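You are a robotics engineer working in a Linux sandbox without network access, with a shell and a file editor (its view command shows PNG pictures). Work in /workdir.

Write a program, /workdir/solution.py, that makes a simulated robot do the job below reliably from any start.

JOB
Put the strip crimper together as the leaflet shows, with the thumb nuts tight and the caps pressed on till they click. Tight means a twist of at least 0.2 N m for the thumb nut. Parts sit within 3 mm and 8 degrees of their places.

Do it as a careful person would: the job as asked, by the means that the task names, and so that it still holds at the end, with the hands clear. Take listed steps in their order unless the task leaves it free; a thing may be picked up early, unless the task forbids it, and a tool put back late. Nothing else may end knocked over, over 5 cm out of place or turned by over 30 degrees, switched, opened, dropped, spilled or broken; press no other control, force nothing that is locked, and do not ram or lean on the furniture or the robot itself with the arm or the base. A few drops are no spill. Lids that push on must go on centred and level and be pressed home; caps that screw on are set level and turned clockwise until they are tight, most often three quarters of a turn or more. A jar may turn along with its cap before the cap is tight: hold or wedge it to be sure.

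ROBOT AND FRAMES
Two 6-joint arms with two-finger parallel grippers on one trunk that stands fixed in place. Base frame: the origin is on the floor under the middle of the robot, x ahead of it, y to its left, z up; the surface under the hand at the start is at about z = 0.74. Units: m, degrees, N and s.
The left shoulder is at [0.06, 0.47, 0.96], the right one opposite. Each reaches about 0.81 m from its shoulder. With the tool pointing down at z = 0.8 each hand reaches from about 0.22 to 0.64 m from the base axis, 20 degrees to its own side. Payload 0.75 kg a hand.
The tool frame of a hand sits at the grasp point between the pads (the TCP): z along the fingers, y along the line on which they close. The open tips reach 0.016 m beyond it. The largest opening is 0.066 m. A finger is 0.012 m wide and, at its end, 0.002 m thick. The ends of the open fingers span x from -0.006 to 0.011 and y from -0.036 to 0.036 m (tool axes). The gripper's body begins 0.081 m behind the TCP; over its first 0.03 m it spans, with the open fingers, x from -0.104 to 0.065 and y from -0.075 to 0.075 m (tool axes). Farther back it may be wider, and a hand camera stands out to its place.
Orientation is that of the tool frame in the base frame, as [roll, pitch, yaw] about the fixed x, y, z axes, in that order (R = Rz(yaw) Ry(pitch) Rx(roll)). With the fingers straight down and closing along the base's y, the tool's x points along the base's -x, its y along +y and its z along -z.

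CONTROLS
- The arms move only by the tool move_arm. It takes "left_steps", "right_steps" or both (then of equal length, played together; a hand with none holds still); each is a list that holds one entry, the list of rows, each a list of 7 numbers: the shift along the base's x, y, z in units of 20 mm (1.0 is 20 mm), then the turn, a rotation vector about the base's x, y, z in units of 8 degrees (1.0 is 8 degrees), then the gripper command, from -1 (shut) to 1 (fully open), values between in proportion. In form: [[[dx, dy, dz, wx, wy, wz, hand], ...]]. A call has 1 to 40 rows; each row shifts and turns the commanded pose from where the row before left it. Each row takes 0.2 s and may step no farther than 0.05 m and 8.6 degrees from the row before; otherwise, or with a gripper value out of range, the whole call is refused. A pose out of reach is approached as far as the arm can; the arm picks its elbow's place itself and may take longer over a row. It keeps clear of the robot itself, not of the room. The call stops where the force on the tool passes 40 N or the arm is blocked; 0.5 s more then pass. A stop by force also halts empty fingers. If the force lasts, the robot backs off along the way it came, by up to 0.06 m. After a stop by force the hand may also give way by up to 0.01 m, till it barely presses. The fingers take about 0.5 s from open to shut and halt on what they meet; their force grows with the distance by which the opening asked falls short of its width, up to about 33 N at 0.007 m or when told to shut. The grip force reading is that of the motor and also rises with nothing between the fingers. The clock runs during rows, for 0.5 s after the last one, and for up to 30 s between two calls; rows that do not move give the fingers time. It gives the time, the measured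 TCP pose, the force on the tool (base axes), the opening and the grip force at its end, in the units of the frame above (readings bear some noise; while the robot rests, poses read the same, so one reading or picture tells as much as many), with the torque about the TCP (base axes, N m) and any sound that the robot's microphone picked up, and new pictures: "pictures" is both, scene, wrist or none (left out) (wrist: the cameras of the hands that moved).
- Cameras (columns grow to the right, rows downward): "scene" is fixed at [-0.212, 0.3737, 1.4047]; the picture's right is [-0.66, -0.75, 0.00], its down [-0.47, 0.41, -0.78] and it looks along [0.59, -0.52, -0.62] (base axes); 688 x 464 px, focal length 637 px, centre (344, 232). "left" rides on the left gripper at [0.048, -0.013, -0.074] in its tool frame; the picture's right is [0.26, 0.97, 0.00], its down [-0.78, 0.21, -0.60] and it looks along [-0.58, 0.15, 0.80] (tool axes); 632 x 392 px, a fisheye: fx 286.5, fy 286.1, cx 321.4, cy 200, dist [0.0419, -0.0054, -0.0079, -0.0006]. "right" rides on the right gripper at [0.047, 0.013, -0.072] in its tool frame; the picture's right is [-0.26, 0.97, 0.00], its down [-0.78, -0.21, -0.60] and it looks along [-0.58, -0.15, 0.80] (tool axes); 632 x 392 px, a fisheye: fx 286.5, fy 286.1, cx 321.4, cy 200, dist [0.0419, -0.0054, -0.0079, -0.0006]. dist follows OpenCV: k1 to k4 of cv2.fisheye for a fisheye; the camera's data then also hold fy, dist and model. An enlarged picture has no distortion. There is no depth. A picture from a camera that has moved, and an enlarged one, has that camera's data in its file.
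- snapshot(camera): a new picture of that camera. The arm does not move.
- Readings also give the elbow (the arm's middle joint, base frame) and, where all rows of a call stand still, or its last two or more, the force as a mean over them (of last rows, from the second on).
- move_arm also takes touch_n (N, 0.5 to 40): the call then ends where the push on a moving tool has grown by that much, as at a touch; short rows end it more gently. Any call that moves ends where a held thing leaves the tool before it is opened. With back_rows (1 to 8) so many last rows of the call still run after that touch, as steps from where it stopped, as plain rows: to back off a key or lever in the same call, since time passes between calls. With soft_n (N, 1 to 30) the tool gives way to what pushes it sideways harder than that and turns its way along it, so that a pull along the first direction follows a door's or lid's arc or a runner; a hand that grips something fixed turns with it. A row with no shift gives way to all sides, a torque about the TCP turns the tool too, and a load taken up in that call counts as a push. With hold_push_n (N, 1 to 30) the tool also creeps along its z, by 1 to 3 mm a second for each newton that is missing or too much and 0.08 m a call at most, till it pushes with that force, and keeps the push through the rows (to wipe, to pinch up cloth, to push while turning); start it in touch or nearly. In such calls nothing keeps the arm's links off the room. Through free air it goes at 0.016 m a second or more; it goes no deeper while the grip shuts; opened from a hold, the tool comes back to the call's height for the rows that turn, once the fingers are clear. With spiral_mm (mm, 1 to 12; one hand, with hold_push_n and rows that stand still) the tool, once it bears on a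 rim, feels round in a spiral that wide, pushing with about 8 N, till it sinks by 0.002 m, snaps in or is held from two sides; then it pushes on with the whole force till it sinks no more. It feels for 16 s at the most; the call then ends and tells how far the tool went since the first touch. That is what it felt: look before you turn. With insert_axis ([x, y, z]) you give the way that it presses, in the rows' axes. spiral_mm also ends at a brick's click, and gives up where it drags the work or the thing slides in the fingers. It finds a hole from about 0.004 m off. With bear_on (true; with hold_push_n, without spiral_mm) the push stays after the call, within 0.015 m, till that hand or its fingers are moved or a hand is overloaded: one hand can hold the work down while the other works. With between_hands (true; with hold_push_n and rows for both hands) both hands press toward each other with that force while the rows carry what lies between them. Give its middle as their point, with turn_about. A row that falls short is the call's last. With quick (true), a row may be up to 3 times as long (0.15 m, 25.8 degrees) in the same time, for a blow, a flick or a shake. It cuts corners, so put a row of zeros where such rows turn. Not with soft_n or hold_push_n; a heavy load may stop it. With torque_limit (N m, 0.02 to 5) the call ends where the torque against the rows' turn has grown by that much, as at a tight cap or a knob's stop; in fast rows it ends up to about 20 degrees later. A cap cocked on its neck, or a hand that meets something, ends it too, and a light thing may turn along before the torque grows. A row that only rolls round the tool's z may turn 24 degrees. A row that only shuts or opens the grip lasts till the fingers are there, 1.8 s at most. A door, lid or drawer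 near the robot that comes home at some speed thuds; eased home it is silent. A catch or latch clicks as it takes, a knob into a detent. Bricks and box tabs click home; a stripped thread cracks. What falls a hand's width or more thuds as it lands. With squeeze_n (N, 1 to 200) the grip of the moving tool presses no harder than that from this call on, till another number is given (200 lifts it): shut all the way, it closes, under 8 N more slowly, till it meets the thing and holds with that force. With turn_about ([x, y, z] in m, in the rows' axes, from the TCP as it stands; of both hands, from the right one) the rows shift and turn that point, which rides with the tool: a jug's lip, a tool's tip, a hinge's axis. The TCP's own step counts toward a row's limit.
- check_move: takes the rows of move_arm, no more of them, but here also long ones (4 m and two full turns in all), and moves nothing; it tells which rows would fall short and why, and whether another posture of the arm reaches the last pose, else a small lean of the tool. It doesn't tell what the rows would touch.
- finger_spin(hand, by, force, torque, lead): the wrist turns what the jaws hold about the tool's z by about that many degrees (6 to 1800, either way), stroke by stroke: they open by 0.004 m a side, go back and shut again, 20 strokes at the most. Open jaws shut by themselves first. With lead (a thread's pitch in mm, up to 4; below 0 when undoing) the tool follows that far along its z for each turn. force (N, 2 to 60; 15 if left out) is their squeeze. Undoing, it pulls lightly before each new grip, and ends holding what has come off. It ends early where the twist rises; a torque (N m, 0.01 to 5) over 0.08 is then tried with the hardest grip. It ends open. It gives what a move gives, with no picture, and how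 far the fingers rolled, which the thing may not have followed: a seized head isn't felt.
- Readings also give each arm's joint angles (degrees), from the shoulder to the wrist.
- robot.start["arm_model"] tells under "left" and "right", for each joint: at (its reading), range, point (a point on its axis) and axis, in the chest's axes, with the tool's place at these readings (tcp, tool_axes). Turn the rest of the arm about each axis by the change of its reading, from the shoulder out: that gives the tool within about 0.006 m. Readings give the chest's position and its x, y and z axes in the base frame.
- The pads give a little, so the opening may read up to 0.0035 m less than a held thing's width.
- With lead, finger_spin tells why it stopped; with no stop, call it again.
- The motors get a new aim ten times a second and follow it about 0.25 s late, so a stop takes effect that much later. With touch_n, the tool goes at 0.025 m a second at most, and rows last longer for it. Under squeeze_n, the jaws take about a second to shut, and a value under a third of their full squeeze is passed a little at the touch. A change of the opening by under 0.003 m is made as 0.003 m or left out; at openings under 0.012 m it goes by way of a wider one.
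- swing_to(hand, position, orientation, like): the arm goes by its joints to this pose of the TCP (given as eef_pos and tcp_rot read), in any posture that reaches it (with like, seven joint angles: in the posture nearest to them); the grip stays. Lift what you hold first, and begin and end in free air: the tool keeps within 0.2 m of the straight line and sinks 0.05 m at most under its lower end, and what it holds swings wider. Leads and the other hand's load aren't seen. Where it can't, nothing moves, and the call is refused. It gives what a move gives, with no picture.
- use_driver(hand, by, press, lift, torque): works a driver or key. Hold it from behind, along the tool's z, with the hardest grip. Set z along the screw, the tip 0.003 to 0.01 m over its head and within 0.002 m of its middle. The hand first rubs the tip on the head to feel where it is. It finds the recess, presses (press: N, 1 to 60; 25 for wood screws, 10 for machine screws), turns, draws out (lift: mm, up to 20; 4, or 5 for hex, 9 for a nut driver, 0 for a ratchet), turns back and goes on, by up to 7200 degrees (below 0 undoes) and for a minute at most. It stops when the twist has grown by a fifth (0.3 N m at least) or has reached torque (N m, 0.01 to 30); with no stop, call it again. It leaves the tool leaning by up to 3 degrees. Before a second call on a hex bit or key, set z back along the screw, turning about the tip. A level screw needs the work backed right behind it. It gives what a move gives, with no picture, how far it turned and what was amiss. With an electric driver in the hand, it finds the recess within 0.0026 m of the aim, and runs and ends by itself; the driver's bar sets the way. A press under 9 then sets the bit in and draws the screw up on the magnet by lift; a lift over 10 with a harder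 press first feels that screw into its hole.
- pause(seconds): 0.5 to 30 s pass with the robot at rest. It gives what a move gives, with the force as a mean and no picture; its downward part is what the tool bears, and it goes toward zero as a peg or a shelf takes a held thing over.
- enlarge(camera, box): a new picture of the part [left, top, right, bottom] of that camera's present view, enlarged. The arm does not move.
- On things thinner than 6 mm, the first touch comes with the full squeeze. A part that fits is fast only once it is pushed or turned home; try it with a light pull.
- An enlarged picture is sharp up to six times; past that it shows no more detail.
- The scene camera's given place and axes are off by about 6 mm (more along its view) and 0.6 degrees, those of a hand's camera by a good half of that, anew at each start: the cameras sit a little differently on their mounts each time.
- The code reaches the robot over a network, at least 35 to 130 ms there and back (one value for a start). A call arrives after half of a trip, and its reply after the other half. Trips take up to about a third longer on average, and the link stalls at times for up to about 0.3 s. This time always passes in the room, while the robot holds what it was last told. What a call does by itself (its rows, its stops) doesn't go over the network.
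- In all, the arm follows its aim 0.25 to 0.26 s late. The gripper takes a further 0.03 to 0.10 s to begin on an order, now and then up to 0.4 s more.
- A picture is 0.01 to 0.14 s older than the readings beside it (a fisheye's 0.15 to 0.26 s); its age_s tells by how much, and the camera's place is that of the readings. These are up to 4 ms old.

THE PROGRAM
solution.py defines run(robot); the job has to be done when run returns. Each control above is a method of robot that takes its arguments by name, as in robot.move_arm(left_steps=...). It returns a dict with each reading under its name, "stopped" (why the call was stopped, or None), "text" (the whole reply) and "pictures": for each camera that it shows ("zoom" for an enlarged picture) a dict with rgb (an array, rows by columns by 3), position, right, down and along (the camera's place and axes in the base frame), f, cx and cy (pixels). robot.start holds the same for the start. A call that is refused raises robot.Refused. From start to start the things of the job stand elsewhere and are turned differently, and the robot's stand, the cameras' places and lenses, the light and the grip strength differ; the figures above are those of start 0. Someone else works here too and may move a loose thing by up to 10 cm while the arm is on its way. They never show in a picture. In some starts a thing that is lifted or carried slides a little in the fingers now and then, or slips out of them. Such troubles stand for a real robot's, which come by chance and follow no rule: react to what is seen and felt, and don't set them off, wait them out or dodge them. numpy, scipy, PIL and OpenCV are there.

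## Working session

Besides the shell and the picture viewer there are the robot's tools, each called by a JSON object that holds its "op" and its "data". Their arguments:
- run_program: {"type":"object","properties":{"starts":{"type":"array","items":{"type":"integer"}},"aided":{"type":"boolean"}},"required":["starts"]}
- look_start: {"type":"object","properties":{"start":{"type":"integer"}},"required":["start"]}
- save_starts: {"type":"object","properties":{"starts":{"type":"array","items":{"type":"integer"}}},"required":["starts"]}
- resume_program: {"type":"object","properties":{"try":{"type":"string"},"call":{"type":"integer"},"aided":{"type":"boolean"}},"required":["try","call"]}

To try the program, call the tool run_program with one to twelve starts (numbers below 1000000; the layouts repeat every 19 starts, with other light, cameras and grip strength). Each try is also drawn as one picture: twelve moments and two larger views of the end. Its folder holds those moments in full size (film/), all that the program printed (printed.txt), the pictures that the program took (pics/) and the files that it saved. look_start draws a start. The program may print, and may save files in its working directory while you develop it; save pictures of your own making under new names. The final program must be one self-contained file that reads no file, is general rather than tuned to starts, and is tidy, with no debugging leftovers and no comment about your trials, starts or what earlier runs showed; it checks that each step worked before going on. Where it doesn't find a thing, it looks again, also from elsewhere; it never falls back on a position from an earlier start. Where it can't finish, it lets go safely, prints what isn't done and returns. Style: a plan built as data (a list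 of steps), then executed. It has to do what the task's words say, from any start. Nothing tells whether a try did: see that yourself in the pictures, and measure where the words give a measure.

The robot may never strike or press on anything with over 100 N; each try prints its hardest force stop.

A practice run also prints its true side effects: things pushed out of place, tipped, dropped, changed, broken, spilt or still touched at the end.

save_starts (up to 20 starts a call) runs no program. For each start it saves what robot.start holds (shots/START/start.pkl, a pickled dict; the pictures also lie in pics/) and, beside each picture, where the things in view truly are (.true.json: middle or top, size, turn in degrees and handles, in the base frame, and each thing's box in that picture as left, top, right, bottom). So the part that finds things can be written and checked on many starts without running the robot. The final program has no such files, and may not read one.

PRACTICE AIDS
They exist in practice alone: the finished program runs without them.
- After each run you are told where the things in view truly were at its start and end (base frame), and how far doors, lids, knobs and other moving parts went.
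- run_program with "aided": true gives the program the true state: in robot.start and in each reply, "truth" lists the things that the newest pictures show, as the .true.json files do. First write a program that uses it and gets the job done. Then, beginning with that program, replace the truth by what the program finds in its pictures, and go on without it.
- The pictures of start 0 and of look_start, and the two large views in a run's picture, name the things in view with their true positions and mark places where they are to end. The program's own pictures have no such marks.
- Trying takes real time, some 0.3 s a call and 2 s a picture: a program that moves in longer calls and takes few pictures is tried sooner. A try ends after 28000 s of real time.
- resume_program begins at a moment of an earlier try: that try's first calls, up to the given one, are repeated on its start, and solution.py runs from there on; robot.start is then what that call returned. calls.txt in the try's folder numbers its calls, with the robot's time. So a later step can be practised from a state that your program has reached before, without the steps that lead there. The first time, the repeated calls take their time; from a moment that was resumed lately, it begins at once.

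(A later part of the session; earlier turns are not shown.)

{"op": "run_program", "data": {"starts": [5,9,307,2,16,11]}}

```text
start 5: the program ran to its end; ended at 323 s after 167 calls; force stops 0; side effects: none; picture: runs/033_start5/film.png
truly, at the start (base frame, m): crimper base middle [0.324, -0.247, 0.784], turned -50.0 degrees; steel bush middle [0.455, -0.065, 0.761], turned -90.0 degrees; bronze collar middle [0.305, -0.065, 0.748], turned -90.0 degrees; spacer sleeve middle [0.348, 0.211, 0.757], turned -102.0 degrees; guide roller middle [0.41, 0.195, 0.755], turned 71.0 degrees; bronze collar middle [0.295, -0.441, 0.748], turned -89.0 degrees; spacer sleeve middle [0.296, -0.493, 0.761], turned -89.0 degrees; guide roller middle [0.318, -0.533, 0.759], turned 159.0 degrees; plain fluted roller middle [0.38, -0.055, 0.756], turned -90.0 degrees; driving roller middle [0.362, -0.449, 0.767], turned -89.0 degrees; bridge plate middle [0.451, -0.518, 0.756], turned -89.0 degrees; turning knob middle [0.391, -0.715, 0.75], turned -4.0 degrees; guide cap middle [0.388, 0.006, 0.75], turned -29.0 degrees; guide cap middle [0.408, -0.607, 0.75], turned -150.0 degrees; thumb nut middle [0.348, 0.033, 0.751], turned 112.0 degrees; thumb nut middle [0.373, 0.115, 0.751], turned -54.0 degrees
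truly, at the end (base frame, m): crimper base middle [0.324, -0.247, 0.784], turned -50.0 degrees; steel bush middle [0.455, -0.065, 0.761], turned -90.0 degrees; bronze collar middle [0.305, -0.065, 0.748], turned -90.0 degrees; spacer sleeve middle [0.348, 0.211, 0.757], turned -102.0 degrees; guide roller middle [0.41, 0.195, 0.755], turned 71.0 degrees; bronze collar middle [0.295, -0.441, 0.748], turned -89.0 degrees; spacer sleeve middle [0.296, -0.493, 0.761], turned -89.0 degrees; guide roller middle [0.318, -0.533, 0.759], turned 159.0 degrees; plain fluted roller middle [0.38, -0.055, 0.756], turned -90.0 degrees; driving roller middle [0.362, -0.45, 0.767], turned -89.0 degrees; bridge plate middle [0.451, -0.518, 0.756], turned -89.0 degrees; turning knob middle [0.391, -0.715, 0.75], turned -4.0 degrees; guide cap middle [0.388, 0.006, 0.75], turned -28.0 degrees; guide cap middle [0.408, -0.607, 0.75], turned -150.0 degrees; thumb nut middle [0.461, -0.357, 0.747], turned -135.0 degrees; thumb nut middle [0.373, 0.115, 0.751], turned -54.0 degrees
ok 0
ok 1
CRASH Trouble('the right arm fell short')

start 9: the program ran to its end; ended at 303 s after 159 calls; force stops 0; side effects: none; picture: runs/033_start9/film.png
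truly, at the start (base frame, m): crimper base middle [0.439, -0.228, 0.784], turned -163.0 degrees; steel bush middle [0.494, -0.006, 0.761], turned -86.0 degrees; bronze collar middle [0.344, -0.017, 0.748], turned -86.0 degrees; spacer sleeve middle [0.377, 0.068, 0.761], turned 178.0 degrees; guide roller middle [0.364, 0.139, 0.759], turned 48.0 degrees; bronze collar middle [0.342, -0.383, 0.748], turned -92.0 degrees; spacer sleeve middle [0.34, -0.435, 0.761], turned -92.0 degrees; guide roller middle [0.462, -0.631, 0.755], turned -111.0 degrees; plain fluted roller middle [0.418, -0.001, 0.756], turned -86.0 degrees; driving roller middle [0.408, -0.395, 0.767], turned -92.0 degrees; bridge plate middle [0.493, -0.469, 0.756], turned -92.0 degrees; turning knob middle [0.34, -0.621, 0.75], turned -22.0 degrees; guide cap middle [0.314, 0.177, 0.75], turned -143.0 degrees; guide cap middle [0.352, -0.545, 0.75], turned -92.0 degrees; thumb nut middle [0.309, 0.107, 0.751], turned -137.0 degrees; thumb nut middle [0.429, 0.054, 0.751], turned 27.0 degrees
truly, at the end (base frame, m): crimper base middle [0.439, -0.228, 0.784], turned -163.0 degrees; steel bush middle [0.494, -0.006, 0.761], turned -86.0 degrees; bronze collar middle [0.344, -0.017, 0.748], turned -86.0 degrees; spacer sleeve middle [0.377, 0.068, 0.761], turned 178.0 degrees; guide roller middle [0.364, 0.139, 0.759], turned 48.0 degrees; bronze collar middle [0.342, -0.383, 0.748], turned -92.0 degrees; spacer sleeve middle [0.34, -0.435, 0.761], turned -92.0 degrees; guide roller middle [0.462, -0.631, 0.755], turned -111.0 degrees; plain fluted roller middle [0.418, -0.001, 0.756], turned -86.0 degrees; driving roller middle [0.408, -0.395, 0.767], turned -92.0 degrees; bridge plate middle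 [0.493, -0.469, 0.756], turned -92.0 degrees; turning knob middle [0.34, -0.621, 0.75], turned -22.0 degrees; guide cap middle [0.314, 0.177, 0.75], turned -143.0 degrees; guide cap middle [0.352, -0.545, 0.75], turned -92.0 degrees; thumb nut middle [0.44, -0.107, 0.747], turned -34.0 degrees; thumb nut middle [0.429, 0.054, 0.751], turned 27.0 degrees
ok 0
ok 1
CRASH Trouble('the right arm fell short')

start 307: the program ran to its end; ended at 384 s after 223 calls; force stops 0; side effects: none; picture: runs/033_start307/film.png
truly, at the start (base frame, m): crimper base middle [0.435, -0.255, 0.784], turned -56.0 degrees; bronze collar middle [0.405, -0.065, 0.748], turned -90.0 degrees; spacer sleeve middle [0.31, 0.035, 0.757], turned 145.0 degrees; guide roller middle [0.308, 0.079, 0.755], turned -166.0 degrees; bronze collar middle [0.405, -0.445, 0.748], turned -90.0 degrees; spacer sleeve middle [0.405, -0.497, 0.761], turned -90.0 degrees; guide roller middle [0.366, -0.596, 0.759], turned -15.0 degrees; plain fluted roller middle [0.48, -0.055, 0.756], turned -90.0 degrees; driving roller middle [0.472, -0.455, 0.767], turned -90.0 degrees; bridge plate middle [0.56, -0.525, 0.756], turned -90.0 degrees; turning knob middle [0.472, -0.535, 0.754], turned -90.0 degrees; guide cap middle [0.321, 0.18, 0.746], turned 46.0 degrees; guide cap middle [0.381, -0.541, 0.75], turned -36.0 degrees; thumb nut middle [0.419, 0.106, 0.751], turned 176.0 degrees; thumb nut middle [0.419, 0.045, 0.751], turned -7.0 degrees; thumb nut middle [0.561, 0.165, 0.747], turned 69.0 degrees
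truly, at the end (base frame, m): crimper base middle [0.435, -0.255, 0.784], turned -56.0 degrees; bronze collar middle [0.405, -0.065, 0.748], turned -90.0 degrees; spacer sleeve middle [0.31, 0.035, 0.757], turned 145.0 degrees; guide roller middle [0.308, 0.079, 0.755], turned -166.0 degrees; bronze collar middle [0.321, -0.292, 0.744], turned 94.0 degrees; spacer sleeve middle [0.41, -0.498, 0.761], turned -91.0 degrees; guide roller middle [0.37, -0.596, 0.759], turned -15.0 degrees; plain fluted roller middle [0.48, -0.055, 0.756], turned -90.0 degrees; driving roller middle [0.478, -0.457, 0.767], turned -91.0 degrees; bridge plate middle [0.565, -0.528, 0.756], turned -91.0 degrees; turning knob middle [0.476, -0.536, 0.754], turned -91.0 degrees; guide cap middle [0.321, 0.18, 0.746], turned 46.0 degrees; guide cap middle [0.386, -0.542, 0.75], turned -36.0 degrees; thumb nut middle [0.419, 0.106, 0.751], turned 176.0 degrees; thumb nut middle [0.362, -0.35, 0.747], turned 135.0 degrees; thumb nut middle [0.561, 0.165, 0.747], turned 69.0 degrees
ok 0
ok 1
ok 2

start 2: the program ran to its end; ended at 431 s after 242 calls; force stops 0; side effects: none; picture: runs/033_start2/film.png
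truly, at the start (base frame, m): crimper base middle [0.486, -0.12, 0.784], turned -22.0 degrees; steel bush middle [0.566, 0.067, 0.761], turned -84.0 degrees; bronze collar middle [0.417, 0.052, 0.748], turned -84.0 degrees; spacer sleeve middle [0.307, 0.207, 0.757], turned -126.0 degrees; guide roller middle [0.483, 0.249, 0.759], turned 102.0 degrees; bronze collar middle [0.405, -0.295, 0.748], turned -90.0 degrees; spacer sleeve middle [0.405, -0.347, 0.761], turned -90.0 degrees; guide roller middle [0.371, -0.516, 0.755], turned -84.0 degrees; plain fluted roller middle [0.49, 0.069, 0.756], turned -84.0 degrees; driving roller middle [0.472, -0.305, 0.767], turned -90.0 degrees; bridge plate middle [0.56, -0.375, 0.756], turned -90.0 degrees; turning knob middle [0.472, -0.385, 0.754], turned -90.0 degrees; guide cap middle [0.463, 0.356, 0.746], turned 178.0 degrees; guide cap middle [0.469, -0.434, 0.75], turned 161.0 degrees; thumb nut middle [0.393, 0.244, 0.751], turned -160.0 degrees; thumb nut middle [0.422, 0.143, 0.751], turned 72.0 degrees
truly, at the end (base frame, m): crimper base middle [0.486, -0.12, 0.784], turned -22.0 degrees; bronze collar middle [0.417, 0.052, 0.748], turned -84.0 degrees; spacer sleeve middle [0.307, 0.207, 0.757], turned -126.0 degrees; guide roller middle [0.484, 0.248, 0.759], turned 102.0 degrees; bronze collar middle [0.332, -0.172, 0.744], turned -169.0 degrees; spacer sleeve middle [0.404, -0.348, 0.761], turned -90.0 degrees; guide roller middle [0.371, -0.517, 0.755], turned -83.0 degrees; plain fluted roller middle [0.491, 0.069, 0.756], turned -84.0 degrees; driving roller middle [0.47, -0.305, 0.767], turned -90.0 degrees; bridge plate middle [0.559, -0.375, 0.756], turned -90.0 degrees; turning knob middle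 [0.471, -0.385, 0.754], turned -90.0 degrees; guide cap middle [0.463, 0.356, 0.746], turned 178.0 degrees; guide cap middle [0.468, -0.434, 0.75], turned 161.0 degrees; thumb nut middle [0.393, 0.243, 0.751], turned -160.0 degrees; thumb nut middle [0.387, -0.21, 0.747], turned 126.0 degrees; thumb nut middle [0.54, 0.106, 0.751], turned 90.0 degrees
ok 0
ok 1
ok 2

start 16: the program ran to its end; ended at 374 s after 202 calls; force stops 0; side effects: none; picture: runs/033_start16/film.png
truly, at the start (base frame, m): crimper base middle [0.446, -0.309, 0.784], turned 103.0 degrees; steel bush middle [0.491, -0.122, 0.761], turned -90.0 degrees; bronze collar middle [0.341, -0.124, 0.748], turned -90.0 degrees; spacer sleeve middle [0.377, 0.03, 0.761], turned -41.0 degrees; guide roller middle [0.312, 0.0, 0.759], turned 102.0 degrees; bronze collar middle [0.355, -0.495, 0.748], turned -90.0 degrees; spacer sleeve middle [0.355, -0.547, 0.761], turned -90.0 degrees; guide roller middle [0.38, -0.622, 0.759], turned 86.0 degrees; plain fluted roller middle [0.415, -0.113, 0.756], turned -90.0 degrees; driving roller middle [0.422, -0.505, 0.767], turned -90.0 degrees; bridge plate middle [0.51, -0.575, 0.756], turned -90.0 degrees; turning knob middle [0.341, -0.741, 0.75], turned -173.0 degrees; guide cap middle [0.447, 0.151, 0.746], turned 126.0 degrees; guide cap middle [0.518, -0.736, 0.746], turned -168.0 degrees; thumb nut middle [0.39, -0.049, 0.751], turned -93.0 degrees; thumb nut middle [0.302, -0.043, 0.751], turned -13.0 degrees
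truly, at the end (base frame, m): crimper base middle [0.446, -0.309, 0.784], turned 103.0 degrees; steel bush middle [0.491, -0.122, 0.761], turned -90.0 degrees; bronze collar middle [0.341, -0.124, 0.748], turned -90.0 degrees; spacer sleeve middle [0.377, 0.03, 0.761], turned -41.0 degrees; guide roller middle [0.311, 0.0, 0.759], turned 102.0 degrees; bronze collar middle [0.327, -0.301, 0.744], turned 53.0 degrees; spacer sleeve middle [0.351, -0.546, 0.761], turned -90.0 degrees; guide roller middle [0.376, -0.621, 0.759], turned 86.0 degrees; plain fluted roller middle [0.415, -0.113, 0.756], turned -90.0 degrees; driving roller middle [0.418, -0.504, 0.767], turned -90.0 degrees; bridge plate middle [0.506, -0.573, 0.756], turned -90.0 degrees; turning knob middle [0.341, -0.741, 0.75], turned -173.0 degrees; guide cap middle [0.447, 0.151, 0.746], turned 126.0 degrees; thumb nut middle [0.39, -0.049, 0.751], turned -93.0 degrees; thumb nut middle [0.268, -0.194, 0.747], turned 55.0 degrees; thumb nut middle [0.519, -0.029, 0.751], turned 125.0 degrees
ok 0
ok 1
ok 2

start 11: the program ran to its end; ended at 83 s after 53 calls; force stops 0; side effects: none; picture: runs/033_start11/film.png
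truly, at the start (base frame, m): crimper base middle [0.422, -0.1, 0.784], turned 64.0 degrees; steel bush middle [0.505, 0.085, 0.761], turned -90.0 degrees; bronze collar middle [0.355, 0.085, 0.748], turned -90.0 degrees; spacer sleeve middle [0.367, 0.352, 0.757], turned -35.0 degrees; guide roller middle [0.317, 0.191, 0.759], turned -114.0 degrees; bronze collar middle [0.318, -0.287, 0.748], turned -89.0 degrees; spacer sleeve middle [0.319, -0.339, 0.761], turned -89.0 degrees; guide roller middle [0.311, -0.455, 0.759], turned -75.0 degrees; plain fluted roller middle [0.43, 0.095, 0.756], turned -90.0 degrees; driving roller middle [0.385, -0.296, 0.767], turned -89.0 degrees; bridge plate middle [0.475, -0.363, 0.756], turned -89.0 degrees; turning knob middle [0.373, -0.422, 0.754], turned -107.0 degrees; guide cap middle [0.425, 0.155, 0.75], turned -120.0 degrees; guide cap middle [0.34, -0.539, 0.746], turned 112.0 degrees; thumb nut middle [0.28, 0.346, 0.747], turned -47.0 degrees; thumb nut middle [0.423, 0.248, 0.751], turned -147.0 degrees
truly, at the end (base frame, m): crimper base middle [0.422, -0.1, 0.784], turned 64.0 degrees; steel bush middle [0.505, 0.085, 0.761], turned -90.0 degrees; bronze collar middle [0.355, 0.085, 0.748], turned -90.0 degrees; spacer sleeve middle [0.367, 0.352, 0.757], turned -35.0 degrees; guide roller middle [0.317, 0.191, 0.759], turned -113.0 degrees; bronze collar middle [0.318, -0.287, 0.748], turned -89.0 degrees; spacer sleeve middle [0.319, -0.339, 0.761], turned -89.0 degrees; guide roller middle [0.311, -0.455, 0.759], turned -75.0 degrees; plain fluted roller middle [0.43, 0.095, 0.756], turned -90.0 degrees; driving roller middle [0.385, -0.296, 0.767], turned -89.0 degrees; bridge plate middle [0.475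, -0.363, 0.756], turned -89.0 degrees; turning knob middle [0.373, -0.422, 0.754], turned -107.0 degrees; guide cap middle [0.425, 0.155, 0.75], turned -120.0 degrees; guide cap middle [0.34, -0.539, 0.746], turned 112.0 degrees; thumb nut middle [0.28, 0.346, 0.747], turned -47.0 degrees; thumb nut middle [0.423, 0.248, 0.751], turned -147.0 degrees
CRASH Trouble('the thumb nut is not where it was')
```

```bash
cd /workdir && ls && ls runs | tail -20 && wc -l src/*.py
```

```text
__pycache__
arm1.py
build.py
dev.py
devlib.py
ed.py
exp_a.py
exp_b.py
exp_collect.py
exp_cut.py
exp_drop.py
exp_keep.py
exp_resume.py
exp_screw.py
exp_torque.py
exp_torque2.py
exp_torque3.py
exp_tumble.py
kin.py
lg.sh
lint.py
mont.py
pics
pics.py
plot.py
runs
shots
show.py
solution.py
src
start0
t.py
t1.py
t10.py
t11.py
t12.py
t13.py
t14.py
t15.py
t16.py
t17.py
t18.py
t19.py
t2.py
t20.py
t3.py
t4.py
t5.py
t6.py
t7.py
t8.py
t9.py
tl.sh
tmp
vis.py
030_start406
030_start407
030_start408
030_start409
030_start410
030_start411
031_start0
031_start307
031_start5
031_start9
032_start0
032_start307
032_start5
032_start9
033_start11
033_start16
033_start2
033_start307
033_start5
033_start9
   99 src/1_head.py
  163 src/2_vision.py
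  196 src/3_shapes.py
  251 src/4_arm.py
   98 src/5_calib.py
  204 src/6_detect.py
  915 src/7_job.py
 1926 total
```

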